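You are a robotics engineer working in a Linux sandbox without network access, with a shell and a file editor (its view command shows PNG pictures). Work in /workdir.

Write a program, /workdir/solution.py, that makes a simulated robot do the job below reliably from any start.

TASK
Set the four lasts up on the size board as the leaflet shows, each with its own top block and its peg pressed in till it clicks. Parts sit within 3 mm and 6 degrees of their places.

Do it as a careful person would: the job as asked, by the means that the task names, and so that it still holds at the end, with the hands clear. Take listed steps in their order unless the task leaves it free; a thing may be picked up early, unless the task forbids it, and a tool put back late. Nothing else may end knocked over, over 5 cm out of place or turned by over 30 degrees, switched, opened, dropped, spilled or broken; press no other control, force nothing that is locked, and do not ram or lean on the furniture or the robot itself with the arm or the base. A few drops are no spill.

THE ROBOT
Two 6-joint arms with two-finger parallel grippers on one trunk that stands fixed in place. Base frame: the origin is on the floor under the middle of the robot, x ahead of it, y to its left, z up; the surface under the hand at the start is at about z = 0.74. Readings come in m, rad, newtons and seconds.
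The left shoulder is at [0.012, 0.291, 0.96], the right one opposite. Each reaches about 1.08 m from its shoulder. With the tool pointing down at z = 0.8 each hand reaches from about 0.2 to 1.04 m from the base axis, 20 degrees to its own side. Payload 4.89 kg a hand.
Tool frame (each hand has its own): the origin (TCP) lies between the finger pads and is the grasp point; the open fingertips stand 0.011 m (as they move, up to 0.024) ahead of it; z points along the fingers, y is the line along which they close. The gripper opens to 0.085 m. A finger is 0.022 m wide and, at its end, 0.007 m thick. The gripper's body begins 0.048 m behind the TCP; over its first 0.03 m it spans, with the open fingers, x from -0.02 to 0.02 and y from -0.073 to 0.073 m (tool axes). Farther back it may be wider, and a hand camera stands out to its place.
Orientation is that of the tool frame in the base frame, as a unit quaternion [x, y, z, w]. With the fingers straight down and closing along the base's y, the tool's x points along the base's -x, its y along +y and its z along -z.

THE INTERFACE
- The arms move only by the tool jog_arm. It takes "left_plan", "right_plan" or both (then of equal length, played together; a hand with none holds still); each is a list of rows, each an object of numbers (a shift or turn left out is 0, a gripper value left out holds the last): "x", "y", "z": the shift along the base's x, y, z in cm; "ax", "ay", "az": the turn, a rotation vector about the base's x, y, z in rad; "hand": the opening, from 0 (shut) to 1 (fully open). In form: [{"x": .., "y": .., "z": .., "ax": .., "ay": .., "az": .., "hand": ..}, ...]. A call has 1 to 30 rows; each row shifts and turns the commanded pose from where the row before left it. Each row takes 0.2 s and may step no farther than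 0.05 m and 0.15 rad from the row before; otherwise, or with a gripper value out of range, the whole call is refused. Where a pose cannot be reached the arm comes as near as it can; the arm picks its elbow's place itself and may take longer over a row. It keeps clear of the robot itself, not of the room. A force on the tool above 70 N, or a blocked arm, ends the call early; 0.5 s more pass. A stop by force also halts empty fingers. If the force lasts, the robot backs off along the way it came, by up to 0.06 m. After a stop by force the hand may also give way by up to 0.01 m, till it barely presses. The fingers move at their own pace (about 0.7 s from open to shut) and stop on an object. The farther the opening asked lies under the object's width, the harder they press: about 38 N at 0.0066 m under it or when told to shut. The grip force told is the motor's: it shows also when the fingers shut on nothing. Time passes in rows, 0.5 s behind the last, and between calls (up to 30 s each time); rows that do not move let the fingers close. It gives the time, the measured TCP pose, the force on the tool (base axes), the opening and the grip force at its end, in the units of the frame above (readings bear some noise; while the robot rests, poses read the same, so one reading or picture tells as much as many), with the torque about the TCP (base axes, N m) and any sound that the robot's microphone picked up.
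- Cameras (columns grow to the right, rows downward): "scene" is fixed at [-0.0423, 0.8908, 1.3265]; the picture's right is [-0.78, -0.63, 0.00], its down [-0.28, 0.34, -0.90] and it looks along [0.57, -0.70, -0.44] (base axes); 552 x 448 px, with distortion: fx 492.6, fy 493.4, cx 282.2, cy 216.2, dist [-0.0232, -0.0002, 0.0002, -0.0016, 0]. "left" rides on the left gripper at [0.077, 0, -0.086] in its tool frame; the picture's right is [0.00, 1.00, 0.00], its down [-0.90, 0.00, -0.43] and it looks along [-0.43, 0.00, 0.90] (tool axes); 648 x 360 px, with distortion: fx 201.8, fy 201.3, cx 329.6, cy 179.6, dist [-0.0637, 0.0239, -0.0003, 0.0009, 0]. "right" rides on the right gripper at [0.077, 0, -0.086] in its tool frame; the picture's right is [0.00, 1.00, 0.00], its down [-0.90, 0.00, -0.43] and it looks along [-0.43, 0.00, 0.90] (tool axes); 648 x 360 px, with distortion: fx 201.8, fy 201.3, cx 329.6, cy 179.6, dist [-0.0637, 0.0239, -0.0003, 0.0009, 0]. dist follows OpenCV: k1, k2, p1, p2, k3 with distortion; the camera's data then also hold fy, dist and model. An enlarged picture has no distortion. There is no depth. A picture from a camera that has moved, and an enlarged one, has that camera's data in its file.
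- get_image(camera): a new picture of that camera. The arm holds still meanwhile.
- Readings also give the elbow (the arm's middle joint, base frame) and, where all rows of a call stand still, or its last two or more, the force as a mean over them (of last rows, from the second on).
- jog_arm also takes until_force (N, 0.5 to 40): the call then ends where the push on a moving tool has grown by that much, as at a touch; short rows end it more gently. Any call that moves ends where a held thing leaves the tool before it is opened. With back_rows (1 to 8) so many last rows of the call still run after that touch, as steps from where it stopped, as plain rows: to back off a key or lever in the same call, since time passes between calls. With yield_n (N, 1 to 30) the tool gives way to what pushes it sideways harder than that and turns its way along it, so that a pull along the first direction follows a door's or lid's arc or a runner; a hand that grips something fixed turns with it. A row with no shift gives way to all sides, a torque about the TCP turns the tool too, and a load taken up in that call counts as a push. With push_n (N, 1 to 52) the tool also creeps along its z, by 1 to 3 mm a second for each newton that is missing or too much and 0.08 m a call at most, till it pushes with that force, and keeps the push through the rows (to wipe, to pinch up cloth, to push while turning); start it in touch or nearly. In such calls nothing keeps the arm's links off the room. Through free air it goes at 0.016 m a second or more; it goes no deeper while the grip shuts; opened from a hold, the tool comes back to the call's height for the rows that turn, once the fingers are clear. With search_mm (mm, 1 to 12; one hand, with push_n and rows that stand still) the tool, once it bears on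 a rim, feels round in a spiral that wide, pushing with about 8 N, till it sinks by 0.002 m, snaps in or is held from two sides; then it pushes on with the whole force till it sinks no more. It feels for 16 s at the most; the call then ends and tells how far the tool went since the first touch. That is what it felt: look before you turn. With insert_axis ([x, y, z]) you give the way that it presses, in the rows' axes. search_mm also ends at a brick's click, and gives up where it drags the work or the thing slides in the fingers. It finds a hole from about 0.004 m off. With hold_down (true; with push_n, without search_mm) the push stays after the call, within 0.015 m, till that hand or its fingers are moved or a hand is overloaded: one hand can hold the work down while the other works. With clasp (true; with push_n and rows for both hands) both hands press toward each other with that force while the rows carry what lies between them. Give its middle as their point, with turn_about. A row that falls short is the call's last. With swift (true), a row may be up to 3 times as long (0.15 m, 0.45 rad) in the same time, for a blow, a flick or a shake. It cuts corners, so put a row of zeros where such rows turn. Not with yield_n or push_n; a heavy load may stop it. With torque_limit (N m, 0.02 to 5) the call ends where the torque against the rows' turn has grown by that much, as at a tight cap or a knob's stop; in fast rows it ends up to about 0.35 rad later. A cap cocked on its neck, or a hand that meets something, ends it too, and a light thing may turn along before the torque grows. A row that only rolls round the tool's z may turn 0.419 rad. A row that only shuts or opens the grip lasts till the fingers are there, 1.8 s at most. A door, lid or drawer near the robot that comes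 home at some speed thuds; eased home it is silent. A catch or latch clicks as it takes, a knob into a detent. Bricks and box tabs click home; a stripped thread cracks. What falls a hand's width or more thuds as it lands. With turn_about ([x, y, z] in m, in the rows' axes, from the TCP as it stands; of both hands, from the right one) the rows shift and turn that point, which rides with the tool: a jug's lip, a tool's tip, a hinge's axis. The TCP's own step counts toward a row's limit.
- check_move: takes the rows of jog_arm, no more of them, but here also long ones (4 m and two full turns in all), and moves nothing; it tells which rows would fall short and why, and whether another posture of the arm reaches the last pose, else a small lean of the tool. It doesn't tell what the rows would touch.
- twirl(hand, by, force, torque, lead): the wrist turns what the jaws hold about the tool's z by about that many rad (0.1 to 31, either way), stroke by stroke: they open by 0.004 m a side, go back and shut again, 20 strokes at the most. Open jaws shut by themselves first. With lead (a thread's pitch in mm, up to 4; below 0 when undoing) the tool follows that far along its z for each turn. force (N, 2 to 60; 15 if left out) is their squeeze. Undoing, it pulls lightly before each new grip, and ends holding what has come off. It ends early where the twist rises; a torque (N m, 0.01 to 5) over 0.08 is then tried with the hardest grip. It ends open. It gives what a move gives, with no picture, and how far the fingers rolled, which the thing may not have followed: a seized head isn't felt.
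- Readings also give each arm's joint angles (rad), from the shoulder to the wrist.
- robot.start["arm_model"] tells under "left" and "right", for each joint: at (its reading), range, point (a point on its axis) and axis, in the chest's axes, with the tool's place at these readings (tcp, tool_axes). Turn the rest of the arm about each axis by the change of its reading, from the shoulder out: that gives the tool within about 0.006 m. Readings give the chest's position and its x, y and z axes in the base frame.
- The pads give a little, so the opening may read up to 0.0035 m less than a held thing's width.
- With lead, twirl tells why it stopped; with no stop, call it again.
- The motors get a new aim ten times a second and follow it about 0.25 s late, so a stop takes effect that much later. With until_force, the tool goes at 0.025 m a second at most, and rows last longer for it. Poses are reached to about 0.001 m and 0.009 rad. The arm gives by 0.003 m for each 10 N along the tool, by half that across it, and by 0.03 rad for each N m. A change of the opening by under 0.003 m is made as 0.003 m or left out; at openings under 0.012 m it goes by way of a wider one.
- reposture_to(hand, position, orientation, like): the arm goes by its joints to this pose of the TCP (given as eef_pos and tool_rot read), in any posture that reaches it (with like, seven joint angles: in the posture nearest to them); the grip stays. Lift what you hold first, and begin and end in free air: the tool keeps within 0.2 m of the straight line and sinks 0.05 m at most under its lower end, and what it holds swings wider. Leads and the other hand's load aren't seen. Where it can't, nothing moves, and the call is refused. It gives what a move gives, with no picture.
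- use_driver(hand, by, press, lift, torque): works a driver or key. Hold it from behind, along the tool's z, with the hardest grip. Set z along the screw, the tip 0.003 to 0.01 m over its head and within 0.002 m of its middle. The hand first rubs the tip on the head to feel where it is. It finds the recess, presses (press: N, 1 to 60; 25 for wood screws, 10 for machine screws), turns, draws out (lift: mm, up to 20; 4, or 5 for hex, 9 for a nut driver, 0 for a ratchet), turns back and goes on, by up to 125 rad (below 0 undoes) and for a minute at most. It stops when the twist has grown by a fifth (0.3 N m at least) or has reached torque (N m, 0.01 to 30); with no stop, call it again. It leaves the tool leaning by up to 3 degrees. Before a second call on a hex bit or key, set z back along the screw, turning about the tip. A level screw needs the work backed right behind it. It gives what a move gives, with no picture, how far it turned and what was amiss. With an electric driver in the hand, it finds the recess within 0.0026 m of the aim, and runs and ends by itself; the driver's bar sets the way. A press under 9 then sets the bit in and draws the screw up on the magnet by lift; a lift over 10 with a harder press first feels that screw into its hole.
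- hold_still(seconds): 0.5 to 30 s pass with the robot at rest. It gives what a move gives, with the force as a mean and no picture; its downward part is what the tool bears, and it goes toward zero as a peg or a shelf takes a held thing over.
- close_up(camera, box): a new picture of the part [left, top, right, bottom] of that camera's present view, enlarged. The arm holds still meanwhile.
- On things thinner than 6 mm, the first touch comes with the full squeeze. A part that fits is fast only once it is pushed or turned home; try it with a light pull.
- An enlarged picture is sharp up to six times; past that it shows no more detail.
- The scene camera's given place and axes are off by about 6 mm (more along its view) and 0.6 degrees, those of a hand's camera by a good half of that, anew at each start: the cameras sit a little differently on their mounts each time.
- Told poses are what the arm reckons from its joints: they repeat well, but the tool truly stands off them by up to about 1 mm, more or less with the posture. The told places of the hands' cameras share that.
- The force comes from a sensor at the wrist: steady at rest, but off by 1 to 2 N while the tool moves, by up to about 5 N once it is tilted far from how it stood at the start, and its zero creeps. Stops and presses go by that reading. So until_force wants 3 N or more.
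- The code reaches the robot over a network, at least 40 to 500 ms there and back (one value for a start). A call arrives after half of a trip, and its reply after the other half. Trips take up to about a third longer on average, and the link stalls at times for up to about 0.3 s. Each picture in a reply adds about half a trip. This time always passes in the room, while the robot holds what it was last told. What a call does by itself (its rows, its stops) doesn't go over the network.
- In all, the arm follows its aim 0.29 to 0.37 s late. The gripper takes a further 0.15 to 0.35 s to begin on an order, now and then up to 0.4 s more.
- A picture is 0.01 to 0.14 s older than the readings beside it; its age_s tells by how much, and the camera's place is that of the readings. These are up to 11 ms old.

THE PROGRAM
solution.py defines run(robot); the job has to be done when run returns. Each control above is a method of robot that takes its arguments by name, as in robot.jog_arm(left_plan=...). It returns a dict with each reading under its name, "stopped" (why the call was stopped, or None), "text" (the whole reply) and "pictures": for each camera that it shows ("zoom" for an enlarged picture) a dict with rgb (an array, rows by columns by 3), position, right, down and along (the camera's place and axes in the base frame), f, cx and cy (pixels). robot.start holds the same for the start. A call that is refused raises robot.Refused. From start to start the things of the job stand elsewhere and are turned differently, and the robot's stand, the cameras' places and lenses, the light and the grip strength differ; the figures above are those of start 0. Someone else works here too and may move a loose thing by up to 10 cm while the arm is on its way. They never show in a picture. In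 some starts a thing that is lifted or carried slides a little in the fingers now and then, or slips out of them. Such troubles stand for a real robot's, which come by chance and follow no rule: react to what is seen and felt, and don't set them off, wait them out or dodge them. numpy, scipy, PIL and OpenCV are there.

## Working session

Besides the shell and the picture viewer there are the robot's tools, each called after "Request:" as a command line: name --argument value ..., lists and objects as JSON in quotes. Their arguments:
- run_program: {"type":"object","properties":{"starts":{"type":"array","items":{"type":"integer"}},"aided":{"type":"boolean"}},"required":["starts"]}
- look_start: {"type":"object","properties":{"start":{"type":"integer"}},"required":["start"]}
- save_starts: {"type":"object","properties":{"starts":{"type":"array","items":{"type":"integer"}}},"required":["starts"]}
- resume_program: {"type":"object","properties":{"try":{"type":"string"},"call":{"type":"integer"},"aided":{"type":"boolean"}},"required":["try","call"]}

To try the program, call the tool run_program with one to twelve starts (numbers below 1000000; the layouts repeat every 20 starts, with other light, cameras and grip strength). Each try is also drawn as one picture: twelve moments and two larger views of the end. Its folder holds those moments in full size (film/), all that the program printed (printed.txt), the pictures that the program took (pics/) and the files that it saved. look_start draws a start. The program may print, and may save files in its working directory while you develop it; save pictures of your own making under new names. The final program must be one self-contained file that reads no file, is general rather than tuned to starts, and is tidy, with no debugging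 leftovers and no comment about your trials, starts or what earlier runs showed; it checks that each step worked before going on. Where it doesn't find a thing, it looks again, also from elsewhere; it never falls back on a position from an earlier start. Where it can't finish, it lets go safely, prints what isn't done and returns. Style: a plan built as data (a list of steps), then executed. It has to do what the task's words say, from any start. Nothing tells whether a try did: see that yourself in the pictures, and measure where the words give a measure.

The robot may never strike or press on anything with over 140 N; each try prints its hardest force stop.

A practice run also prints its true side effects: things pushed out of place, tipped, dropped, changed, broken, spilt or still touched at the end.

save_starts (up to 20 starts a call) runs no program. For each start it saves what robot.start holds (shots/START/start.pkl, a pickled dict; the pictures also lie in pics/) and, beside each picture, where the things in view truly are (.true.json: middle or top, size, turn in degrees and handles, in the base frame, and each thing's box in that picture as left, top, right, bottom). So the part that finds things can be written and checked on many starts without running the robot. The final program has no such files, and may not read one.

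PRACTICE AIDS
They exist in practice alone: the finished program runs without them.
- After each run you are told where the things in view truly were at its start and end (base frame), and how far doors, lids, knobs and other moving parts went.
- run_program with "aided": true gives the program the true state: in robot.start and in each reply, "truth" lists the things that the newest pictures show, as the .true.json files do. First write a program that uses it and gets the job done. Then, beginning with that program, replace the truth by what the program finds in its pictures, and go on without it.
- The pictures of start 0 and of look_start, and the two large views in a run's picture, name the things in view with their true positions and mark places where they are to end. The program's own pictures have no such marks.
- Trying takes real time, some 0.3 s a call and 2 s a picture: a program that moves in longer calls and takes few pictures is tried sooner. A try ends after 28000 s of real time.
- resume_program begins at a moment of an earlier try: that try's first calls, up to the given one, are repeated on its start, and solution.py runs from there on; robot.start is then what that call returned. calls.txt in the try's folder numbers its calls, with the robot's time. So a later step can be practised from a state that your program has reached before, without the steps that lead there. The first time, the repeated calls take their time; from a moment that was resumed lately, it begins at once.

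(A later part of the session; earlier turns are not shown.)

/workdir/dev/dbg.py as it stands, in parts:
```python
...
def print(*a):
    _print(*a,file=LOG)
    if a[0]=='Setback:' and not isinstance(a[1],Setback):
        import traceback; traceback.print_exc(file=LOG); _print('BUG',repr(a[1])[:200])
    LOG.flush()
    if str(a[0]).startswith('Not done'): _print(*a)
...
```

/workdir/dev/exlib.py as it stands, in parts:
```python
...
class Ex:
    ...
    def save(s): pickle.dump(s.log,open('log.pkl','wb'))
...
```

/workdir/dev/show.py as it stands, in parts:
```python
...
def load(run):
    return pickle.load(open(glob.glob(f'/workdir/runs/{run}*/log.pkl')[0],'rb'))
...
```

```bash
cd /workdir; cat src/i_scene.py
```

```text
# ---------------------------------------------------------------- the workplace: getting about and finding things

BOARD_VIEWS = ((-2.3, 0.33, 0.25), (-0.8, 0.24, 0), (0.8, 0.33, 0.25), (2.3, 0.24, 0))    # roll, distance, lean
SURVEY = ((0.39, 0.3), (0.17, 0.14), (-0.05, 0.14))    # x in the board's frame, lean
PERCHES = (0, 0.013, 0.035, 0.075)    # heights of the table, the board, and the lasts' notches and necks
TOLERANCE = (3 * MM, np.radians(6))


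def area(middle, depth, width):
    return np.r_[middle[:2], TABLE] + rectangle(-depth / 2, depth / 2, -width / 2, width / 2)


class Workplace:
    """The arms, the things, and what is known of where they are."""

    def __init__(self, robot):
        self.arms = [Arm(robot, side) for side in HANDS]
        self.board = Thing("board", board_shape(), "wood")
        self.leaflet = Thing("leaflet", leaflet_shape(), "paper")
        self.holders = [Thing("peg holder", holder_shape(), "wood") for _ in HANDS]
        self.lasts = [Last(colour, self.board) for colour in COLOURS]
        self.blocks = [Block(last.colour, last) for last in self.lasts]
        self.pegs = [Peg(block.colour, block) for block in self.blocks]
        self.parts = self.lasts + self.blocks + self.pegs
        self.loose = self.lasts + self.holders + self.blocks + self.pegs
        self.stock_taken = False

    def known(self, *without):
        return [thing for thing in (self.board, self.leaflet, *self.loose)
                if thing.pose is not None and thing not in without]

    def relief(self, *without):
        return Relief(self.board, self.known(*without))

    def nearer_arm(self, point):
        return self.arms[int(point[1] < 0)]

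    # getting about

    def park(self, arm):
        goal = frame((0.33, 0.55 * arm.outward, 1.08), DOWN)
        if self.board.pose is None:
            arm.go(goal)
        elif np.linalg.norm(difference(arm.pose, goal)) > 0.03:
            self.follow_route(arm, goal)

    def make_way_for(self, arm):
        self.park(self.arms[arm is self.arms[0]])

    def follow_route(self, arm, goal, opening=None):
        """Up, over the things and down to the goal; the fingers take the opening on the way."""
        route = best_route(arm, goal, max(arm.opening, opening or 0), self.board, self.relief(arm.load))
        if opening is not None and abs(opening - arm.opening) > 2 * MM:
            arm.go(route[0])
            arm.open_to(opening)
        arm.go(route[0], *route, route[-1], goal)

    def travel(self, arm, goal, opening=None):
        self.make_way_for(arm)
        self.follow_route(arm, goal, opening)

    def look_from_afar(self, arm, target, distance, bearing, lean, points):
        """A picture of the points from a viewpoint, or from as near to it as the arm and the things allow."""
        viewpoint, relief = arm.viewpoint(target, distance, bearing, lean), self.relief()
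        for radius in np.arange(0, 0.4, 0.015):
            for pose in (shifted(viewpoint, offset) for offset in circle(0 * Z, radius)):
                if arm.reaches(pose) and relief.room(arm.body(pose, FULL_OPENING)) >= 3:
                    self.travel(arm, pose, FULL_OPENING)
                    return arm.picture(points)
        raise Setback(f"the {arm.side} hand has no place to look from")

    def look_round(self, point, size, rolls):
        """Pictures of a place from several sides."""
        arm = self.nearer_arm(point)
        aim, facing = np.r_[point[:2], TABLE], heading(arm.wrist(point, -Z)[1])
        return [self.look_from_afar(arm, aim, 0.25 + size / 4, facing + roll, 0.2, area(aim, size, size))
                for roll in rolls]

    def survey(self, arm, skew=0.0):
        """Pictures of the arm's side of the table."""
        aims = [(place(self.board.pose, (x, 0.38 * arm.outward, 0)), lean) for x, lean in SURVEY]
        return [self.look_from_afar(arm, aim, 0.43, skew * arm.outward, lean, area(aim, 0.34, 0.6))
                for aim, lean in aims]

    # finding things

    def find_board(self, arm):
        """Finds the board, and from views of it how the arm's camera sits on its mount."""
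        self.make_way_for(arm)
        for offset in (0 * X, -0.1 * X, 0.06 * X, 0.2 * Y, -0.2 * Y):
            aim = np.array([0.62, 0, TABLE]) + offset
            arm.go(arm.viewpoint(aim, 0.46, 0, 0.14))
            view = arm.picture(area(aim, 0.7, 1.2))
            arm.balance = view.balance = colour_balance(view)
            found = self.board.search([view], (), [frame(TABLE * Z)], lambda pose: True)
            if found.score > 0.25:
                self.board.pose = found.pose
                facing = heading(arm.wrist(self.board.centre, -Z)[1])
                views = [self.look_from_afar(arm, self.board.centre, distance, facing + roll, lean, self.board.points)
                         for roll, distance, lean in BOARD_VIEWS]
                found, mount = calibrate(self.board.shape, found.pose, views)
                if found.score > 0.8:
                    self.board.pose, self.board.fitted, arm.mount = found.pose, True, mount
                    return
        raise Setback("the board is not to be seen")

    def find_leaflet(self, arm):
        for offset in (0, 0.15, -0.15):
            aim = place(self.board.pose, (0.42, offset, 0.1))
            if self.find(self.leaflet, [self.look_from_afar(arm, aim, 0.5, 0, 0.9, area(aim, 0.6, 1.2))]):
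                return
        raise Setback("the leaflet is not to be seen")

    def find(self, thing, views, fallen=False, decoys=()):
        """Searches the views for a thing, and tells whether it was there. One that has fallen may lie any way."""
        def allowed(pose):
            middle = place(pose, thing.shape.centre)
            local = place(inverse(self.board.pose), middle)[:2]
            return (np.all((TABLE_LOW < local) & (local < TABLE_HIGH))
                    and all(math.dist(spot, middle) > thing.shape.radius / 2 for spot in taken))

        def propped(pose):
            return allowed(pose) and relief.under(place(pose, thing.shape.skin))[2].max() > TABLE + MM

        others, relief = self.known(thing), self.relief(thing) if fallen else None
        taken = [twin.centre for twin in others if twin.name == thing.name] + list(decoys)
        ways = [(thing.rests, (0,), allowed, ON_TABLE), (thing.falls, (0,), allowed, ON_TABLE),
                (thing.rests[:1] + thing.falls, (BOARD_SIZE[2],), propped, ON_TABLE),
                (thing.rests[:1] + thing.falls + thing.leanings, PERCHES, propped, ANY_WAY)]
        found = Fit()
        for rests, levels, possible, twists in ways if fallen else ways[:1]:
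            if found.score < 0.78 or found.seen < 1.1:
                rests = [shifted(rest, (TABLE + level) * Z) for level in levels for rest in rests]
                other = thing.search(views, others, rests, possible, twists, fallen)
                margin, least_seen = (1.08, 0) if twists is ON_TABLE else (1.14, 1.1)
                if other.worth > margin * found.worth and other.seen > least_seen:
                    found = other
        if found.score > FAIR:
            thing.pose = found.pose
        return found.score > FAIR

    def review(self, views):
        """Checks that the loose things which the views show are where they are believed to be."""
        for thing in self.loose:
            if thing.pose is not None and not thing.fitted:
                found = thing.refit(thing.pose, views, self.known(thing), reach=4 * MM)
                if found.seen > 0.8 and found.score < 0.4:
                    self.find(thing, views)

    def seated(self, part, views):
        """Tells whether the views show a part in its place, and notes its pose if they do.
        One that has yet to take another part has to sit more exactly than the task asks."""
        base, others = part.base, self.known(part, part.base)
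        if not base.fitted:
            return False
        cover = Thing(part.name, part.shape, part.paint)
        cover.pose = base.pose @ part.seat
        sighted = base.refit(base.pose, views, others + [cover], NEARLY_THERE, 3.5 * MM, base.seated_shape)
        topped = any(upper.base is part and upper.fitted for upper in self.parts)
        best, leeway = part.LIKENESS, np.maximum(part.LEEWAY, TOLERANCE) if topped else part.LEEWAY
        for pose in part.places():
            seat = (sighted.pose if sighted.score > FAIR else base.pose) @ pose
            whole = [view for view in views if view.shows(view.project(place(seat, part.shape.points))).mean() > 0.8]
            found = part.refit(seat, whole, others + [base], part.PLAY, 3.5 * MM, part.seated_shape)
            centre = place(seat, part.shape.centre)
            shift, twist = place(found.pose, part.shape.centre) - centre, difference(seat, found.pose)[3:]
            if found.score > best and np.all(np.less([np.linalg.norm(shift), np.linalg.norm(twist[:2])], leeway)):
                best, part.fitted = found.score, True
                part.pose = shifted(turned(seat, twist[2] * Z, centre), shift * (1, 1, 0))
        return best > part.LIKENESS

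    def locate(self, part):
        """Finds a part whose place isn't known: about where it was last seen, then all over the table.
        What the wide views suggest is checked from close by."""
        def searches():
            if part.last_seen is not None:
                yield self.look_round(part.last_seen, 0.4, (-0.9, 0.9))
                yield self.look_round(part.last_seen, 0.6, (2.2, 0, -2.2))
            for skew in (0, -0.9):
                yield self.survey(self.arms[0], skew) + self.survey(self.arms[1], skew)
                yield self.look_round(self.board.centre, 0.6, (1.6 + skew, -1.6 + skew))

        def confirmed():
            spot = part.centre
            part.lose(part.last_seen)
            close = self.look_round(spot, 2 * part.shape.radius + 0.12, (-0.9, 0.9))
            found = self.seated(part, close) or self.find(part, close, True, decoys)
            decoys.append(spot)
            return found

        decoys = []
        for views in searches():
            if self.seated(part, views) and confirmed():
                return
            while len(decoys) < 8 and self.find(part, views, True, decoys):
                if confirmed():
                    return self.review(views)
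        raise Setback(f"the {part.name} is not to be found")

    def take_stock(self):
        """Calibrates the cameras and finds everything."""
        views = []
        for arm in self.arms:
            self.find_board(arm)
            if self.leaflet.pose is None:
                self.find_leaflet(arm)
            views += self.survey(arm)
        for thing in self.loose:
            self.find(thing, views)
        self.stock_taken = True
        for part in self.parts:
            if part.pose is None:
                self.locate(part)
```

```bash
cd /workdir; cat src/j_job.py
```

```text
# ---------------------------------------------------------------- the work

LEAN, FIRM, HARDEST = 1.5, 28, 54    # newtons


class Job(Workplace):
    """What the hands do. Each method checks its own result and raises Setback where it is amiss."""

    inspected = False

    def pick_up(self, part, pick):
        arm, grip = pick.arm, pick.grip
        self.travel(arm, shifted(part.pose @ grip.onto, HOVER * Z), pick.opening)
        self.confirm(part, arm)
        grasp = part.pose @ grip.onto
        if strain(arm, grasp) + crowding(arm, grasp, pick.opening, self.relief(part)) == np.inf:
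            raise Setback(f"the {part.name} has to be taken another way")
        arm.go(shifted(grasp, HOVER * Z))
        if arm.feel(-HOVER * Z):
            if arm.pose[2, 3] > grasp[2, 3] + 3 * MM:
                part.lose(part.centre)
                raise Setback(f"the fingers met something above the {part.name}")
            arm.rise(1.2 * MM)
            grasp[2, 3] = arm.pose[2, 3]
        arm.load, arm.grip, arm.hold = part, grip, inverse(grasp) @ part.pose @ grip.onto @ inverse(grip.held)
        arm.open_to(0)
        if arm.opening < EMPTY or abs(arm.opening - grip.width) > 8 * MM:
            arm.open_to(pick.opening)
            arm.load = None
            part.lose(part.centre)
            raise Setback(f"the fingers missed the {part.name}")
        arm.rise(CARRY)
        self.measure_hold(arm)

    def confirm(self, part, arm):
        """A close look at a part that is about to be touched."""
        view = arm.picture(part.surroundings(0.02))
        found = part.refit(part.pose, [view], self.known(part))
        if found.score < FAIR:
            part.lose(part.centre)
            raise Setback(f"the {part.name} is not where it was")
        part.pose = found.pose

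    def measure_hold(self, arm, target=np.zeros((0, 3))):
        """Measures how the part sits in the fingers; where it fits poorly, it may have swung or slid.
        Gives the view, which also takes in the target's points, and whether it showed the part."""
        part = arm.load
        part.pose = arm.pose @ arm.hold
        view = arm.picture(np.vstack([part.surroundings(0.015), target]))
        axes, expected, others = arm.pose[:3, :3], arm.pose @ arm.hold, self.known(part)
        pads = place(arm.pose, (fingertip(arm.opening) - 7 * MM) * Z)

        def refit(pose, slide, sway, play, reach):
            lever = place(pose, part.shape.centre) - pads
            twists = freedom((slide, play * MM, slide), (0.02 * play, sway, 0.04 * play), axes, lever)
            return part.refit(pose, [view], others, twists, reach)

        def merit(found):
            return found.score - 0.25 * part.gap(found.pose, expected) / part.shape.radius

        found = refit(expected, 0.7 * MM, 0.015, arm.grip.play, 2.2 * MM)
        if found.score < 0.8:
            seeds = [shifted(turned(expected, angle * axes[:, 1], pads), axes @ (x, 0, z))
                     for x, z, angle in itertools.product((0, -7 * MM, 7 * MM), (0, 8 * MM), (0, -0.2, 0.2))]
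            slid = max((refit(seed, 4 * MM, 0.15, 1, 6 * MM) for seed in seeds), key=merit)
            if merit(slid) > merit(found) + 0.14:
                found = slid
        if found.score > FAIR:
            part.pose, arm.hold = found.pose, inverse(arm.pose) @ found.pose
        return view, found.score > FAIR

    def take_aim(self, arm, believed):
        """Measures, in one picture, the part in the hand and the thing it goes into. Gives that one's pose,
        or the believed one where it is hidden. The more the hand leans, the less sure is its height."""
        part, base = arm.load, arm.load.base
        view, shown = self.measure_hold(arm, place(base.pose @ part.seat, circle(0 * Z, 0.025)))
        if not shown:
            raise Setback(f"the {part.name} is not to be seen in the fingers")
        twists = freedom(1.3 * MM * np.array([1, 1, np.linalg.norm(arm.pose[:2, 2])]), (0, 0, 0.01))
        found = base.refit(base.pose, [view], self.known(base), twists, 4 * MM, part.target)
        if found.score < 0.4 and found.expected > 16:
            raise Setback(f"the {base.name} is not to be seen in its place")
        return believed if found.score < 0.4 else found.pose

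    def put_in(self, arm, release):
        """Lowers the part in the hand into its place by sight, lets go of it and looks whether it sits."""
        part, base = arm.load, arm.load.base.pose
        release, relief = part.seat @ inverse(part.home) @ release, self.relief(part)

        def station(offset):
            return base @ frame(offset) @ release @ inverse(arm.hold)

        self.travel(arm, station(part.STATIONS[0]))
        for aim in part.AIMS:
            for offset in part.STATIONS[1:]:
                base = self.take_aim(arm, base)
                if not arm.reaches(station(offset)) or relief.room(arm.body(station(2 * MM * Z), arm.opening)) == 0:
                    raise Setback(f"the {part.name} has shifted too far in the fingers")
                arm.go(station(offset + aim), shift=0.015)
            bottom = arm.pose[2, 3] - part.STATIONS[-1][2]
            arm.feel(-(part.STATIONS[-1][2] + part.OVERRUN) * Z, shift=3 * MM)
            if arm.pose[2, 3] < bottom + part.SHORT:
                part.settle(arm)
                self.let_go(arm)
                if self.seated(part, [arm.picture(part.surroundings(0.03))]):
                    return
                return part.lose(part.centre)
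            arm.rise(bottom + part.STATIONS[0][2] - arm.pose[2, 3])
        raise Setback(f"the {part.name} does not go in")

    def put_down(self, arm, release):
        """Sets the part in the hand on the table; where it settles has to be seen."""
        part = arm.load
        self.travel(arm, shifted(release @ inverse(arm.hold), 0.04 * Z))
        self.lower_and_let_go(arm)
        part.times_set_down += 1
        part.lose(part.centre)

    def let_go(self, arm):
        arm.load.pose = arm.pose @ arm.hold
        arm.open_to(arm.opening + RELEASE_GAP)
        arm.load = None
        arm.rise(0.06)

    def lower_and_let_go(self, arm):
        """Lowers the load till it rests. A touch well above the table may be a mere jolt, and is tried again."""
        for _ in range(3):
            if (height := place(arm.pose @ arm.hold, arm.load.shape.points)[:, 2].min() - TABLE) > 6 * MM:
                arm.feel(-(height + 0.015) * Z)
        self.let_go(arm)

    def bring(self, part):
        """Carries a part to its place, or to the table where it has to be gripped anew."""
        if part.pose is None:
            self.locate(part)
        if part.fitted or not part.base.fitted:
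            return
        relief = self.relief(part)
        choices = picks(self.arms, part, part.pose, relief)
        move = direct = best_move(choices, part.goals(), relief)
        if direct.cost > 3.5 + (bother := 1.5 * (1 + part.times_set_down)):
            stopover = stopover_move(self.arms, choices, part, part.centre, self.board, relief)
            move = stopover if stopover.cost + bother < direct.cost else direct
        if not move.pick:
            part.lose(part.centre)
            raise Setback(f"there is no way to take the {part.name}")
        self.inspected = False
        try:
            self.pick_up(part, move.pick)
            (self.put_in if move is direct else self.put_down)(move.pick.arm, move.release)
        except Setback:
            part.failures.append(move.pick)
            raise

    def press(self, peg):
        """Presses on a peg's head with the shut fingertips, harder and harder till it clicks.
        The hand leans a little toward the heel, where the pocket's wall keeps the last in its place."""
        head = place(peg.base.pose @ peg.seat, HEAD_LENGTH * Z)
        arm = min(self.arms, key=lambda arm: np.linalg.norm(arm.pose[:3, 3] - head))
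        relief, standing = self.relief(peg), peg.length - peg.ENTRY + peg.SHORT
        home = min((arm.rolled(head + fingertip(0) * Z, -Z, roll) for roll in np.arange(-2.5, 2.6, 0.5)),
                   key=lambda pose: strain(arm, pose) + crowding(arm, pose, 0, relief)
                   + 0.1 * abs(arm.roll(pose) - arm.roll(arm.pose)))
        self.travel(arm, shifted(home, (standing + 0.01) * Z), 0)
        clicks, neutral = arm.clicks, arm.force + LEAN * peg.base.pose[:3, 0]
        if not arm.feel(-(standing + 0.015) * Z, 4):
            peg.lose(head)
            raise Setback(f"the {peg.name} is not in its hole")
        for _ in range(20):
            force = FIRM if arm.clicks > clicks else HARDEST
            if arm.force[2] > force - 4 or arm.pose[2, 3] < home[2, 3] - 5 * MM:
                break
            arm.bear_down(force, neutral)
        peg.clicked = arm.pose[2, 3] < home[2, 3] + (4 if arm.clicks > clicks else 1.5) * MM
        arm.rise(0.06)
        if not peg.clicked:
            raise Setback(f"the {peg.name} does not click")
        peg.pose = peg.base.pose @ peg.seat

    def look_over(self, last):
        """Looks whether a last and what is on it still sit in their places, and from other sides where in doubt."""
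        stack = [part for part in self.parts if part.colour == last.colour and part.fitted]
        views = self.look_round(last.centre, 0.25, (0,))
        for level, part in enumerate(stack):
            if not self.seated(part, views) and not self.seated(part, self.look_round(part.centre, 0.25, (-2, 2))):
                print(f"The {part.name} is out of its place.")
                for upper in stack[level:]:
                    upper.lose(upper.centre)
                break

    def inspect(self):
        for last in self.lasts:
            self.look_over(last)
        self.inspected = True

    def recover(self, part, where):
        """Finds a part that has slipped out of the fingers, and looks over what it may have hit."""
        part.lose(where)
        self.locate(part)
        spots = (where[:2], part.centre[:2])
        for last in self.lasts:
            if last.fitted and min(math.dist(last.centre[:2], spot) for spot in spots) < 0.15:
                self.look_over(last)

    def free_hands(self):
        """After a setback: notes what has left the fingers; sets down what is still in them, and looks at
        what that was to go into."""
        for arm in self.arms:
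            if not (part := arm.load):
                continue
            slipped = "left the tool" in (arm.reply["stopped"] or "")
            arm.open_to(0)
            if slipped and arm.opening > EMPTY:
                self.lower_and_let_go(arm)
            if slipped or arm.opening < EMPTY:
                arm.load = None
                self.recover(part, arm.pose[:3, 3])
                continue
            pick = Pick(0, arm, Grip(inverse(arm.hold), None, arm.opening, 0), 0)
            move = stopover_move(self.arms, [pick], part, arm.pose[:3, 3], self.board, self.relief(part))
            if not move.pick:
                raise Setback(f"there is no room to set the {part.name} down")
            self.put_down(arm, move.release)
            if (last := self.lasts[COLOURS.index(part.colour)]).fitted:
                self.look_over(last)

    def withdraw(self):
        """Lowers whatever the hands still hold till it rests, lets go, and takes them out of the way."""
        for arm in self.arms:
            try:
                if arm.load:
                    self.lower_and_let_go(arm)
                self.park(arm)
            except (Setback, arm.robot.Refused) as setback:
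                print("Setback:", setback)


# ---------------------------------------------------------------- the plan

Step = namedtuple("Step", "title act done")
TRIES = 10    # for each step


def plan(job):
    def fitting(part):
        return Step(f"set the {part.name} in its place", lambda: job.bring(part), lambda: part.fitted)

    def pressing(peg):
        return Step(f"press the {peg.name} in till it clicks", lambda: job.press(peg), lambda: peg.clicked)

    return [Step("find the board and the parts", job.take_stock, lambda: job.stock_taken),
            *(fitting(part) for part in job.lasts + job.blocks),
            *(step for peg in job.pegs for step in (fitting(peg), pressing(peg))),
            Step("look the board over", job.inspect, lambda: job.inspected)]


def run(robot):
    job = Job(robot)
    steps, tries = plan(job), Counter()
    while (step := next((step for step in steps if not step.done()), None)) and tries[step.title] < TRIES:
        tries[step.title] += 1
        try:
            job.free_hands()
            step.act()
        except Exception as setback:    # a refused call or a failed reckoning is met like any other setback
            print("Setback:", setback)
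    job.withdraw()
    for step in steps:
        if not step.done():
            print("Not done:", step.title)
```

View /workdir/runs/035_start205/film.png

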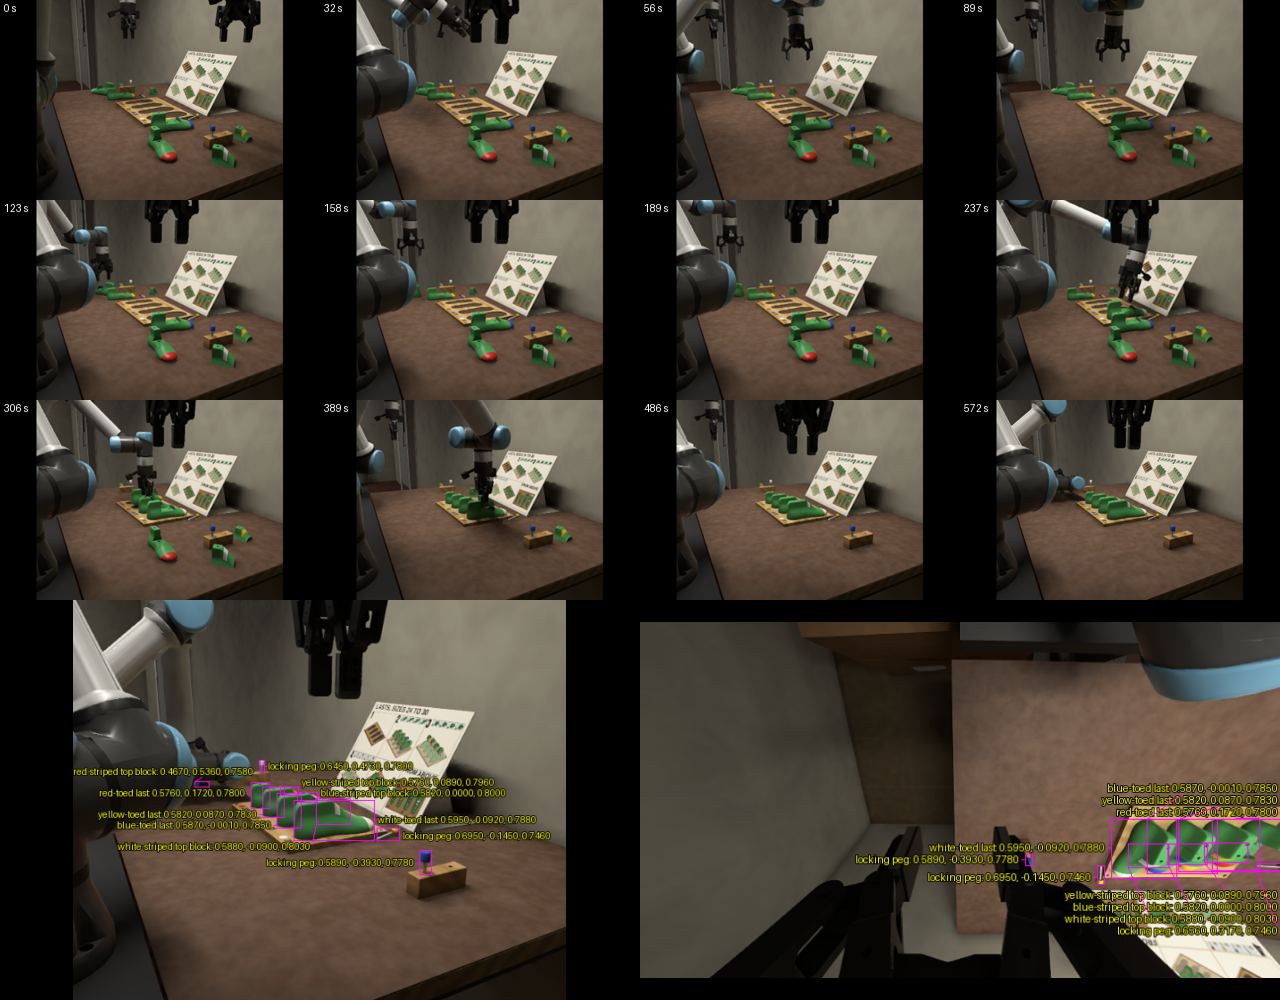

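```bash
cd /workdir; head -3 runs/035_start205/calls.txt | cut -c1-300; echo; tail -n +205 runs/035_start205/calls.txt | cut -c1-220; ls runs/035_start205/pics | tail -20; ls runs/035_start205/film
```

```text
1 2.6 s jog_arm
2 4.6 s jog_arm
3 4.6 s close_up

205 420.1 s close_up
206 427.3 s jog_arm
207 429.0 s jog_arm
208 429.1 s close_up
209 430.8 s jog_arm
210 430.9 s close_up
211 432.2 s jog_arm
212 434.8 s jog_arm
213 436.1 s jog_arm
214 437.9 s jog_arm
215 437.9 s close_up
216 445.2 s jog_arm
217 447.1 s jog_arm
218 448.3 s jog_arm
219 449.9 s jog_arm
220 455.2 s jog_arm
221 455.3 s close_up
222 456.6 s jog_arm
223 460.3 s jog_arm
224 462.3 s jog_arm
225 463.8 s jog_arm
226 463.9 s close_up
227 469.6 s jog_arm
228 469.7 s close_up
229 471.4 s jog_arm
230 471.4 s close_up
231 472.7 s jog_arm
232 475.4 s jog_arm
233 476.7 s jog_arm
234 478.5 s jog_arm
235 478.6 s close_up
236 485.8 s jog_arm
237 487.7 s jog_arm
238 492.5 s jog_arm
239 492.6 s close_up
240 493.9 s jog_arm
241 497.6 s jog_arm
242 499.6 s jog_arm
243 501.1 s jog_arm
244 501.2 s close_up
245 503.6 s jog_arm
246 504.5 s jog_arm
247 505.7 s jog_arm
248 507.4 s jog_arm
249 510.2 s jog_arm
250 510.2 s close_up
251 515.2 s jog_arm
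252 515.2 s close_up
253 521.7 s jog_arm
254 521.8 s close_up
255 526.7 s jog_arm
256 526.8 s close_up
257 531.0 s jog_arm
258 532.5 s jog_arm
259 537.2 s jog_arm
260 537.3 s close_up
261 538.6 s jog_arm
262 542.3 s jog_arm
263 544.5 s jog_arm
264 546.0 s jog_arm
265 546.1 s close_up
266 552.6 s jog_arm
267 555.5 s jog_arm
268 556.8 s jog_arm
269 558.5 s jog_arm
270 560.0 s jog_arm
271 562.5 s jog_arm
272 563.2 s jog_arm
273 564.9 s jog_arm
274 566.0 s jog_arm
275 567.1 s jog_arm
276 568.2 s jog_arm
277 569.2 s jog_arm
278 570.3 s jog_arm
279 571.4 s jog_arm
280 572.4 s jog_arm
268_zoom.json
268_zoom.png
273_zoom.json
273_zoom.png
278_zoom.json
278_zoom.png
283_zoom.json
283_zoom.png
289_zoom.json
289_zoom.png
292_zoom.json
292_zoom.png
294_zoom.json
294_zoom.png
296_zoom.json
296_zoom.png
300_zoom.json
300_zoom.png
306_zoom.json
306_zoom.png
00_0s.png
01_32s.png
02_56s.png
03_89s.png
04_123s.png
05_158s.png
06_189s.png
07_237s.png
08_306s.png
09_389s.png
10_486s.png
11_572s.png
```

```bash
cd /workdir; python3 -c "
from PIL import Image
a=Image.open('runs/035_start205/film/11_572s.png'); print(a.size)
a.resize((a.width*2,a.height*2),Image.LANCZOS).save('pics/a.png')
"; cat runs/035_start205/pics/306_zoom.json; echo; cat runs/035_start205/pics/300_zoom.json; cat dev/dbg.py | head -120
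```

```text
(640, 400)
{"position": [0.5297, 0.5519, 0.8264], "right": [0.1557, 0.9878, 0.0032], "down": [0.3287, -0.0548, 0.9429], "along": [0.9316, -0.1458, -0.3332], "f": 588.9, "cx": 330.6, "cy": 99.4, "age_s": 0.042}
{"position": [0.5274, 0.553, 0.8569], "right": [0.1556, 0.9878, 0.003], "down": [0.3285, -0.0546, 0.9429], "along": [0.9316, -0.1458, -0.333], "f": 628.0, "cx": 331.0, "cy": 434.6, "age_s": 0.019}import pickle,time,sys
np.set_printoptions(suppress=True,precision=2,linewidth=200)
REC=[]; QUIET=[0]; LOG=open('dbg.txt','w'); _print=print; LAST={}
def print(*a):
    _print(*a,file=LOG)
    if a[0]=='Setback:' and not isinstance(a[1],Setback):
        import traceback; traceback.print_exc(file=LOG); _print('BUG',repr(a[1])[:200])
    LOG.flush()
    if str(a[0]).startswith('Not done'): _print(*a)
class Proxy:
    def __init__(s,r): s._r=r
    def __getattr__(s,k):
        v=getattr(s._r,k)
        if k in('close_up','jog_arm','hold_still'):
            def f(*a,**kw):
                r=v(*a,**kw); LAST['n']=LAST.get('n',0)+1; LAST['t']=r.get('t',LAST.get('t'))
                if k=='close_up': LAST['truth']=r.get('truth')
                if 'push_n' in kw: print('  push',kw['push_n'],[round(r[h+'_eef_pos'][2]*1000,1) for h in HANDS if h+'_plan' in kw])
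                return r
            return f
        return v
def d6(a,b):
    d=difference(a,b); return np.r_[d[:3]*1000,np.degrees(d[3:])].round(1)
def s6(a,b): return ' '.join('%g'%(x+0) for x in d6(a,b))
_pic=Arm.picture
_vi=View.__init__
def vi(self,picture,*a): _vi(self,picture,*a); self.raw=picture['rgb']; self.n=None
View.__init__=vi
def picture(self,points):
    before=self.pose
    v=_pic(self,points); v.n=len(REC); REC.append(dict(side=self.side,pic=dict(rgb=cv2.imencode('.png',np.uint8(v.raw))[1],position=v.told[:3,3],right=v.told[:3,0],down=v.told[:3,1],along=v.told[:3,2],f=v.f,cx=v.middle[0],cy=v.middle[1]),tool=v.tool,opening=self.opening,mount=self.mount,balance=self.balance,hold=self.hold,load=self.load and self.load.name,poses=[t.pose for t in [JOB.board,JOB.leaflet]+JOB.loose],fitted=[t.fitted for t in [JOB.board,JOB.leaflet]+JOB.loose],truth=LAST.get('truth'),fits=[],track=d6(before,self.pose),call=LAST['n'])); return v
Arm.picture=picture
_re=Thing.refit
def refit(self,pose,views,others,twists=ON_TABLE,reach=None,shape=None):
    f=_re(self,pose,views,others,twists,reach,shape); who=sys._getframe(1).f_code.co_name
    if who in('confirm','take_aim'):
        REC[views[0].n]['fits'].append((who,self.name,pose,f.pose)); print('  #%d %s %s %.2f %.2f'%(views[0].n,who,self.name.split()[-1],f.score,f.seen),s6(pose,f.pose))
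    if who in('refit','seated','<genexpr>'): QUIET.append((f,pose,self))
    return f
Thing.refit=refit
_mh=Job.measure_hold
def mh(self,arm,*a):
    h=arm.hold; del QUIET[:]
    view,shown=_mh(self,arm,*a)
    c=frame(place(inverse(h),(0,0,0.013))); REC[view.n]['fits'].append(('hold',arm.load.name,arm.pose@h,arm.pose@arm.hold))
    print('  #%d hold %.2f/%.2f'%(view.n,QUIET[0][0].score,max(q[0].score for q in QUIET)),s6(h@c,arm.hold@c),'open %.1f'%(arm.opening*1000),'' if shown else 'UNSEEN')
    return view,shown
Job.measure_hold=mh
_se=Workplace.seated
def se(self,part,views):
    del QUIET[:]; r=_se(self,part,views)
    own=[q for q in QUIET if q[2] is part]
    if own:
        f,seat,_=max(own,key=lambda q:q[0].score); c=frame(part.shape.centre)
        if f.seen>0:
            print('  #%d seated %s %s base %.2f own %.2f'%(views[0].n,part.name,r or 'NO',QUIET[0][0].score,f.score),s6(seat@c,f.pose@c))
            for v in views: REC[v.n]['fits'].append(('seated',part.name,seat,f.pose))
    return r
Workplace.seated=se
_feel=Arm.feel
def feel(self,off,*a,**k):
    p=self.pose; t=_feel(self,off,*a,**k); who=sys._getframe(1).f_code.co_name if off[2]<-0.002 else 'back'
    if who!='pick_up' or t: print('  feel',who,t,'left %.1f'%((off-self.pose[:3,3]+p[:3,3])@unit(off)*1000-2*(who=='put_in')),self.force)
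    return t
Arm.feel=feel
_bd=Arm.bear_down
def bd(self,f,idle):
    _bd(self,f,idle); print('  push',(self.pose[:3,3]*1000).round(1),(self.force-idle).round(1))
Arm.bear_down=bd
_note=Arm.note
def note(self,reply):
    _note(self,reply)
    for line in reply['text'].splitlines():
        if 'heard' in line: print('  SOUND',line[:100],repr(reply.get('heard')))
    if reply['stopped'] and 'as much as was asked' not in reply['stopped']: print('  STOP',reply['stopped'][:90],self.pose[:3,3],'t',reply['t'])
Arm.note=note
_pu=Job.pick_up
def pu(self,part,pick):
    g=pick.grip; print('==',part.name,pick.arm.side,'cost %.1f tilt %d cam %s w %.0f'%(pick.cost,np.degrees(angle_between((part.pose@g.onto)[:3,2],-Z)),'t' if g.held[0,0]>0 else 'h',g.width*1000),part.centre.round(3),'t',LAST['t'],'call',LAST['n'])
    return _pu(self,part,pick)
Job.pick_up=pu
_find=Workplace.find
def find(self,thing,views,fallen=False,decoys=()):
    r=_find(self,thing,views,fallen,decoys)
    if fallen or not r or sys._getframe(1).f_code.co_name=='review':
        print('  find',thing.name,r,[v.n for v in views],(thing.centre.round(3).tolist(),'up',thing.pose[2,:3]) if r else '')
        if r:
            for v in views: REC[v.n]['fits'].append(('find',thing.name,thing.pose,thing.pose))
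    return r
Workplace.find=find
_wi=Workplace.__init__
def wi(self,robot):
    global JOB; JOB=self; _wi(self,robot)
Workplace.__init__=wi
_run=run
def run(robot):
    try: _run(Proxy(robot))
    finally: pickle.dump(REC,open('log.pkl','wb'))
```

View /workdir/pics/a.png

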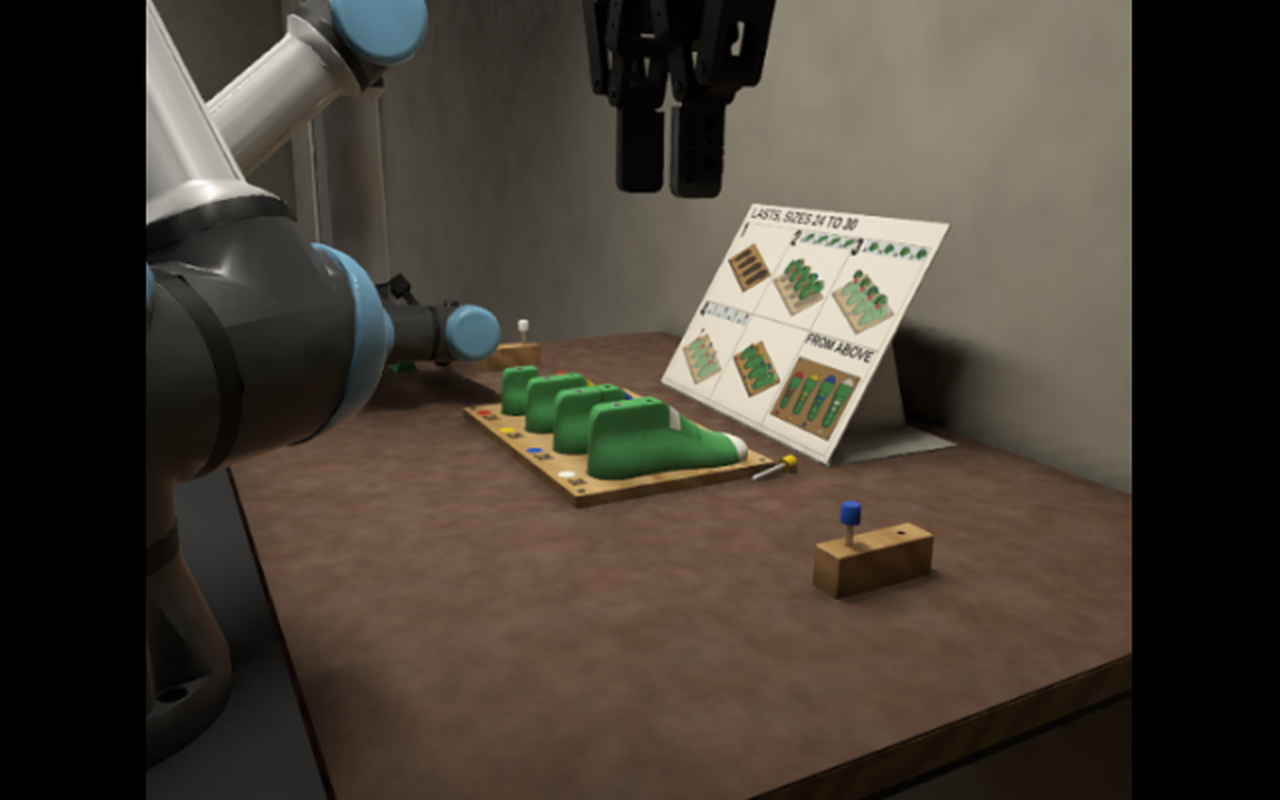

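```bash
cd /workdir; cat > solution.py <<'E'
def run(robot):
    for line in robot.start['text'].splitlines():
        if not line.startswith(('right','chest')): print(line[:330])
E

```

```text
(no output)
```

Request:
resume_program --try "035_start205" --call 266

```text
start 205: the program ran to its end; ended at 553 s after 0 calls; force stops 0; side effects: ls block0 is still touched; picture: runs/036_start205/film.png
truly, at the start (base frame, m): red-toed last middle [0.43, -0.347, 0.77], turned -92.0 degrees; red-striped top block middle [0.616, 0.572, 0.758], turned -84.0 degrees; yellow-toed last middle [0.531, 0.327, 0.773], turned -1.0 degrees; yellow-striped top block middle [0.726, -0.395, 0.759], turned -76.0 degrees; blue-toed last middle [0.556, -0.203, 0.775], turned -6.0 degrees; blue-striped top block middle [0.744, 0.348, 0.761], turned 44.0 degrees; white-toed last middle [0.468, 0.487, 0.778], turned 119.0 degrees; white-striped top block middle [0.555, -0.484, 0.762], turned -48.0 degrees; locking peg middle [0.656, 0.317, 0.746], turned -145.0 degrees; locking peg middle [0.695, -0.145, 0.746], turned -168.0 degrees; locking peg middle [0.589, -0.393, 0.778], turned -90.0 degrees; locking peg middle [0.645, 0.473, 0.78], turned -90.0 degrees; last leaflet middle [0.869, 0.053, 0.873], turned -93.0 degrees
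truly, at the end (base frame, m): red-toed last middle [0.576, 0.172, 0.78], turned 0.0 degrees; red-striped top block middle [0.466, 0.544, 0.809], turned 90.0 degrees; yellow-toed last middle [0.582, 0.087, 0.783], turned 0.0 degrees; yellow-striped top block middle [0.576, 0.089, 0.796], turned 0.0 degrees; blue-toed last middle [0.587, -0.001, 0.785], turned 1.0 degrees; blue-striped top block middle [0.582, 0.0, 0.8], turned 1.0 degrees; white-toed last middle [0.595, -0.092, 0.788], turned 0.0 degrees; white-striped top block middle [0.588, -0.09, 0.803], turned 0.0 degrees; locking peg middle [0.656, 0.317, 0.746], turned -145.0 degrees; locking peg middle [0.695, -0.145, 0.746], turned -168.0 degrees; locking peg middle [0.589, -0.393, 0.778], turned -90.0 degrees; locking peg middle [0.645, 0.473, 0.78], turned -90.0 degrees
t: 552.6
left_eef_pos: [0.4653, 0.5136, 0.8113]
left_tool_rot: [0.603, 0.6, 0.369, -0.375]
left_contact_force: [3.4, -1.5, 0.9]
left_wrist_torque: [0.09, 0.25, 0.42]
left_opening: 0.0359
left_finger_force: 37.2
left_joint angles: [-0.028, 0.63, 0.0, 2.375, 3.047, 2.679, -1.628]
left_elbow: [0.3101, 0.42, 1.3031]
left joints allow a turn about the tool's z of: [1.396, -4.538]
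```

Request:
resume_program --try "035_start205" --call 267

```text
start 205: the program ran to its end; ended at 556 s after 0 calls; force stops 0; side effects: ls block0 is still touched; picture: runs/037_start205/film.png
truly, at the start (base frame, m): red-toed last middle [0.43, -0.347, 0.77], turned -92.0 degrees; red-striped top block middle [0.616, 0.572, 0.758], turned -84.0 degrees; yellow-toed last middle [0.531, 0.327, 0.773], turned -1.0 degrees; yellow-striped top block middle [0.726, -0.395, 0.759], turned -76.0 degrees; blue-toed last middle [0.556, -0.203, 0.775], turned -6.0 degrees; blue-striped top block middle [0.744, 0.348, 0.761], turned 44.0 degrees; white-toed last middle [0.468, 0.487, 0.778], turned 119.0 degrees; white-striped top block middle [0.555, -0.484, 0.762], turned -48.0 degrees; locking peg middle [0.656, 0.317, 0.746], turned -145.0 degrees; locking peg middle [0.695, -0.145, 0.746], turned -168.0 degrees; locking peg middle [0.589, -0.393, 0.778], turned -90.0 degrees; locking peg middle [0.645, 0.473, 0.78], turned -90.0 degrees; last leaflet middle [0.869, 0.053, 0.873], turned -93.0 degrees
truly, at the end (base frame, m): red-toed last middle [0.576, 0.172, 0.78], turned 0.0 degrees; red-striped top block middle [0.466, 0.543, 0.769], turned 90.0 degrees; yellow-toed last middle [0.582, 0.087, 0.783], turned 0.0 degrees; yellow-striped top block middle [0.576, 0.089, 0.796], turned 0.0 degrees; blue-toed last middle [0.587, -0.001, 0.785], turned 1.0 degrees; blue-striped top block middle [0.582, 0.0, 0.8], turned 1.0 degrees; white-toed last middle [0.595, -0.092, 0.788], turned 0.0 degrees; white-striped top block middle [0.588, -0.09, 0.803], turned 0.0 degrees; locking peg middle [0.656, 0.317, 0.746], turned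 -145.0 degrees; locking peg middle [0.695, -0.145, 0.746], turned -168.0 degrees; locking peg middle [0.589, -0.393, 0.778], turned -90.0 degrees; locking peg middle [0.645, 0.473, 0.78], turned -90.0 degrees
t: 555.5
left_eef_pos: [0.4657, 0.5137, 0.7699]
left_tool_rot: [0.603, 0.601, 0.369, -0.374]
left_contact_force: [3.3, -1.7, -0.3]
left_wrist_torque: [0.23, 0.24, 0.39]
left_opening: 0.0359
left_finger_force: 37.2
left_joint angles: [-0.028, 0.768, 0.0, 2.353, 3.161, 2.677, -1.625]
left_elbow: [0.3551, 0.421, 1.2661]
left joints allow a turn about the tool's z of: [1.396, -4.538]
stopped in row 11 (left hand): the force on the tool changed by as much as was asked; the commanded pose now lies on the row's line, as far along as the tool got
```

```bash
cd /workdir; ls shots | head -30 | tr '\n' ' '; python3 -c "
import pickle,numpy as np
np.set_printoptions(precision=3,suppress=True,linewidth=200)
s=pickle.load(open('shots/5/start.pkl','rb'))
for side in ('left','right'):
    m=s['arm_model'][side]
    for k in m: print(k,np.array(m[k]).tolist())
"; cat src/b4_hand.py; cat dev/kin*.py 2>/dev/null | head -60; ls dev
```

```text
0 1 10 11 12 13 14 15 16 17 18 19 2 3 4 5 6 7 8 9 at [0.30718, 0.21572, 0.0, 1.75039, 1.96716, 1.5708, 0.30753]
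range [[-2.96706, 2.96706], [-1.65806, 1.95477], [0.0, 0.0], [0.03491, 2.86234], [-1.15192, 4.76475], [-2.96706, 2.96706], [-3.05433, 3.05433]]
point [[0.06, 0.42, 0.0], [0.0183, 0.2885, 0.0], [0.0183, 0.2885, 0.0], [0.1446, 0.3858, 0.4151], [0.4894, 0.2764, 0.2641], [0.451, 0.1554, 0.2641], [0.5464, 0.1251, 0.1642]]
axis [[0.0, 0.0, -1.0], [0.3024, 0.9532, 0.0], [0.0, 0.0, 0.0], [0.3024, 0.9532, 0.0], [-0.3024, -0.9532, 0.0], [0.9532, -0.3024, 0.001], [-0.0009, 0.0003, 1.0]]
slides [False, False, False, False, False, False, False]
tcp [0.5466, 0.125, 0.0222]
tool_axes [[-1.0, -0.0003, -0.0009], [-0.0003, 1.0, -0.0003], [0.0009, -0.0003, -1.0]]
at [-0.26337, 0.27855, 0.0, 1.67918, 1.95843, 1.57062, -0.2632]
range [[-2.96706, 2.96706], [-1.65806, 1.95477], [0.0, 0.0], [0.03491, 2.86234], [-1.15192, 4.76475], [-2.96706, 2.96706], [-3.05433, 3.05433]]
point [[0.06, -0.42, 0.0], [0.0959, -0.2868, 0.0], [0.0959, -0.2868, 0.0], [0.1747, -0.4437, 0.4086], [0.5252, -0.5382, 0.2607], [0.5582, -0.4156, 0.2607], [0.6549, -0.4416, 0.1608]]
axis [[0.0, 0.0, 1.0], [0.2604, 0.9655, 0.0], [0.0, 0.0, 0.0], [0.2604, 0.9655, 0.0], [-0.2604, -0.9655, 0.0], [-0.9655, 0.2604, -0.0006], [0.0007, 0.0001, -1.0]]
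slides [False, False, False, False, False, False, False]
tcp [0.655, -0.4416, 0.0187]
tool_axes [[-1.0, 0.0003, -0.0007], [0.0003, 1.0, 0.0001], [0.0007, 0.0001, -1.0]]
# ---------------------------------------------------------------- the hand's shape

DOWN = np.diag([-1.0, 1.0, -1.0])
FULL_OPENING, EMPTY, PAD_HALF_WIDTH = 85 * MM, 2.5 * MM, 11 * MM
CAMERA_PLACE = MM * np.array([77, 0, -86])


def fingertip(opening):
    """How far the fingertips stand ahead of the TCP."""
    return 0.011 + 0.0546 * (np.sqrt(1 - ((opening / 2 - 0.0052) / 0.05715) ** 2) - 0.757)


def finger_boxes(opening):
    """The fingers and the palm as boxes (low corner, high corner) in the tool frame."""
    gap, tip = opening / 2 / MM, fingertip(opening) / MM
    finger = [(11, gap, gap + 7, tip - 38, tip),
              (8, gap + 7, gap + 13.5, tip - 38, tip - 5),
              (19.5, gap - 1, gap + 14, tip - 52, tip - 38),
              (14, gap + 14, gap + 32, tip - 56, tip - 36),
              (14, gap / 2 + 22, 0.6 * gap + 48, -48, tip - 52),
              (19.5, 0.75 * gap - 3, 0.8 * gap + 15, -48, tip - 52)]
    return MM * np.array([box for half, near, far, back, front in finger for box in (
        ((-half, near, back), (half, far, front)), ((-half, -far, back), (half, -near, front)))]
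        + [((-20, -73, -100), (20, 73, -48))])


BODY_BOXES = MM * np.array([((-39, -42, -300), (39, 42, -98)), ((-55, -18, -124), (-30, 18, -79)),
                            ((39, -14, -125), (99, 14, -82))])
WRIST_BALL = 0.065 * unit(np.array([step for step in itertools.product(range(-2, 3), repeat=3) if any(step)]))


def box_points(low, high, spacing):
    axes = [np.linspace(a, b, 2 + int((b - a) / spacing)) for a, b in zip(low, high)]
    grid = np.stack(np.meshgrid(*axes), axis=-1).reshape(-1, 3)
    return grid[(np.isclose(grid, low) | np.isclose(grid, high)).any(axis=1)]


@functools.cache
def finger_points(opening):
    """Points on the fingers and the palm, in the tool frame."""
    return np.vstack([box_points(low, high, 6 * MM if high[2] > 0 else 14 * MM) for low, high in finger_boxes(opening)])


@functools.cache
def hand_points(opening):
    return np.vstack([finger_points(opening), *(box_points(low, high, 14 * MM) for low, high in BODY_BOXES)])
aimtest.py
blockaim.py
build.py
cal0.pkl
cal0.py
cal1.pkl
cal1.py
calf.py
carve.py
colstat.py
d1.py
d2.py
data0.py
dbg.py
det.py
drift.py
drop.py
ed.py
exlib.py
falltest.py
findshow.py
findtest.py
fitboard.py
fitmodel.py
handviz.py
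holdplay.py
holdreplay.py
holdshow.py
holdstat.py
holdtest.py
holdtest2.py
lib.py
marks.py
model.pkl
mont.py
odd.py
orth.py
orth2.py
paintstat.py
pegaim.py
pegdepth.py
plantest.py
poses.pkl
prep.pkl
prep.py
probe.py
regcmp.py
regress.py
seattest.py
show.py
slidstat.py
state.py
story.py
t1.py
table.txt
tilts.py
tr.py
trail.py
x1.py
x2.py
x3.py
```

Request:
resume_program --try "035_start205" --call 269

```text
start 205: the program ran to its end; ended at 559 s after 0 calls; force stops 0; side effects: none; picture: runs/038_start205/film.png
truly, at the start (base frame, m): red-toed last middle [0.43, -0.347, 0.77], turned -92.0 degrees; red-striped top block middle [0.616, 0.572, 0.758], turned -84.0 degrees; yellow-toed last middle [0.531, 0.327, 0.773], turned -1.0 degrees; yellow-striped top block middle [0.726, -0.395, 0.759], turned -76.0 degrees; blue-toed last middle [0.556, -0.203, 0.775], turned -6.0 degrees; blue-striped top block middle [0.744, 0.348, 0.761], turned 44.0 degrees; white-toed last middle [0.468, 0.487, 0.778], turned 119.0 degrees; white-striped top block middle [0.555, -0.484, 0.762], turned -48.0 degrees; locking peg middle [0.656, 0.317, 0.746], turned -145.0 degrees; locking peg middle [0.695, -0.145, 0.746], turned -168.0 degrees; locking peg middle [0.589, -0.393, 0.778], turned -90.0 degrees; locking peg middle [0.645, 0.473, 0.78], turned -90.0 degrees; last leaflet middle [0.869, 0.053, 0.873], turned -93.0 degrees
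truly, at the end (base frame, m): red-toed last middle [0.576, 0.172, 0.78], turned 0.0 degrees; red-striped top block middle [0.459, 0.53, 0.758], turned 83.0 degrees; yellow-toed last middle [0.582, 0.087, 0.783], turned 0.0 degrees; yellow-striped top block middle [0.576, 0.089, 0.796], turned 0.0 degrees; blue-toed last middle [0.587, -0.001, 0.785], turned 1.0 degrees; blue-striped top block middle [0.582, 0.0, 0.8], turned 1.0 degrees; white-toed last middle [0.595, -0.092, 0.788], turned 0.0 degrees; white-striped top block middle [0.588, -0.09, 0.803], turned 0.0 degrees; locking peg middle [0.656, 0.317, 0.746], turned -145.0 degrees; locking peg middle [0.695, -0.145, 0.746], turned -168.0 degrees; locking peg middle [0.589, -0.393, 0.778], turned -90.0 degrees; locking peg middle [0.645, 0.473, 0.78], turned -90.0 degrees
t: 558.5
left_eef_pos: [0.4656, 0.5134, 0.8297]
left_tool_rot: [0.602, 0.601, 0.369, -0.375]
left_contact_force: [3.0, -1.2, 1.0]
left_wrist_torque: [0.08, 0.22, 0.34]
left_opening: 0.0456
left_finger_force: 0.1
left_joint angles: [-0.026, 0.567, 0.0, 2.381, 2.986, 2.677, -1.625]
left_elbow: [0.2881, 0.419, 1.3191]
left joints allow a turn about the tool's z of: [1.396, -4.538]
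```

Request:
resume_program --try "035_start205" --call 270

```text
start 205: the program ran to its end; ended at 560 s after 0 calls; force stops 0; side effects: none; picture: runs/039_start205/film.png
truly, at the start (base frame, m): red-toed last middle [0.43, -0.347, 0.77], turned -92.0 degrees; red-striped top block middle [0.616, 0.572, 0.758], turned -84.0 degrees; yellow-toed last middle [0.531, 0.327, 0.773], turned -1.0 degrees; yellow-striped top block middle [0.726, -0.395, 0.759], turned -76.0 degrees; blue-toed last middle [0.556, -0.203, 0.775], turned -6.0 degrees; blue-striped top block middle [0.744, 0.348, 0.761], turned 44.0 degrees; white-toed last middle [0.468, 0.487, 0.778], turned 119.0 degrees; white-striped top block middle [0.555, -0.484, 0.762], turned -48.0 degrees; locking peg middle [0.656, 0.317, 0.746], turned -145.0 degrees; locking peg middle [0.695, -0.145, 0.746], turned -168.0 degrees; locking peg middle [0.589, -0.393, 0.778], turned -90.0 degrees; locking peg middle [0.645, 0.473, 0.78], turned -90.0 degrees; last leaflet middle [0.869, 0.053, 0.873], turned -93.0 degrees
truly, at the end (base frame, m): red-toed last middle [0.576, 0.172, 0.78], turned 0.0 degrees; red-striped top block middle [0.459, 0.53, 0.758], turned 83.0 degrees; yellow-toed last middle [0.582, 0.087, 0.783], turned 0.0 degrees; yellow-striped top block middle [0.576, 0.089, 0.796], turned 0.0 degrees; blue-toed last middle [0.587, -0.001, 0.785], turned 1.0 degrees; blue-striped top block middle [0.582, 0.0, 0.8], turned 1.0 degrees; white-toed last middle [0.595, -0.092, 0.788], turned 0.0 degrees; white-striped top block middle [0.588, -0.09, 0.803], turned 0.0 degrees; locking peg middle [0.656, 0.317, 0.746], turned -145.0 degrees; locking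 peg middle [0.695, -0.145, 0.746], turned -168.0 degrees; locking peg middle [0.589, -0.393, 0.778], turned -90.0 degrees; locking peg middle [0.645, 0.473, 0.78], turned -90.0 degrees
t: 560.0
left_eef_pos: [0.4658, 0.5133, 0.8844]
left_tool_rot: [0.603, 0.601, 0.369, -0.374]
left_contact_force: [3.2, -1.4, 0.6]
left_wrist_torque: [0.14, 0.23, 0.39]
left_opening: 0.0456
left_finger_force: 0.1
left_joint angles: [-0.026, 0.387, 0.0, 2.379, 2.806, 2.677, -1.625]
left_elbow: [0.2211, 0.417, 1.3541]
left joints allow a turn about the tool's z of: [0.0, -2.443]
```

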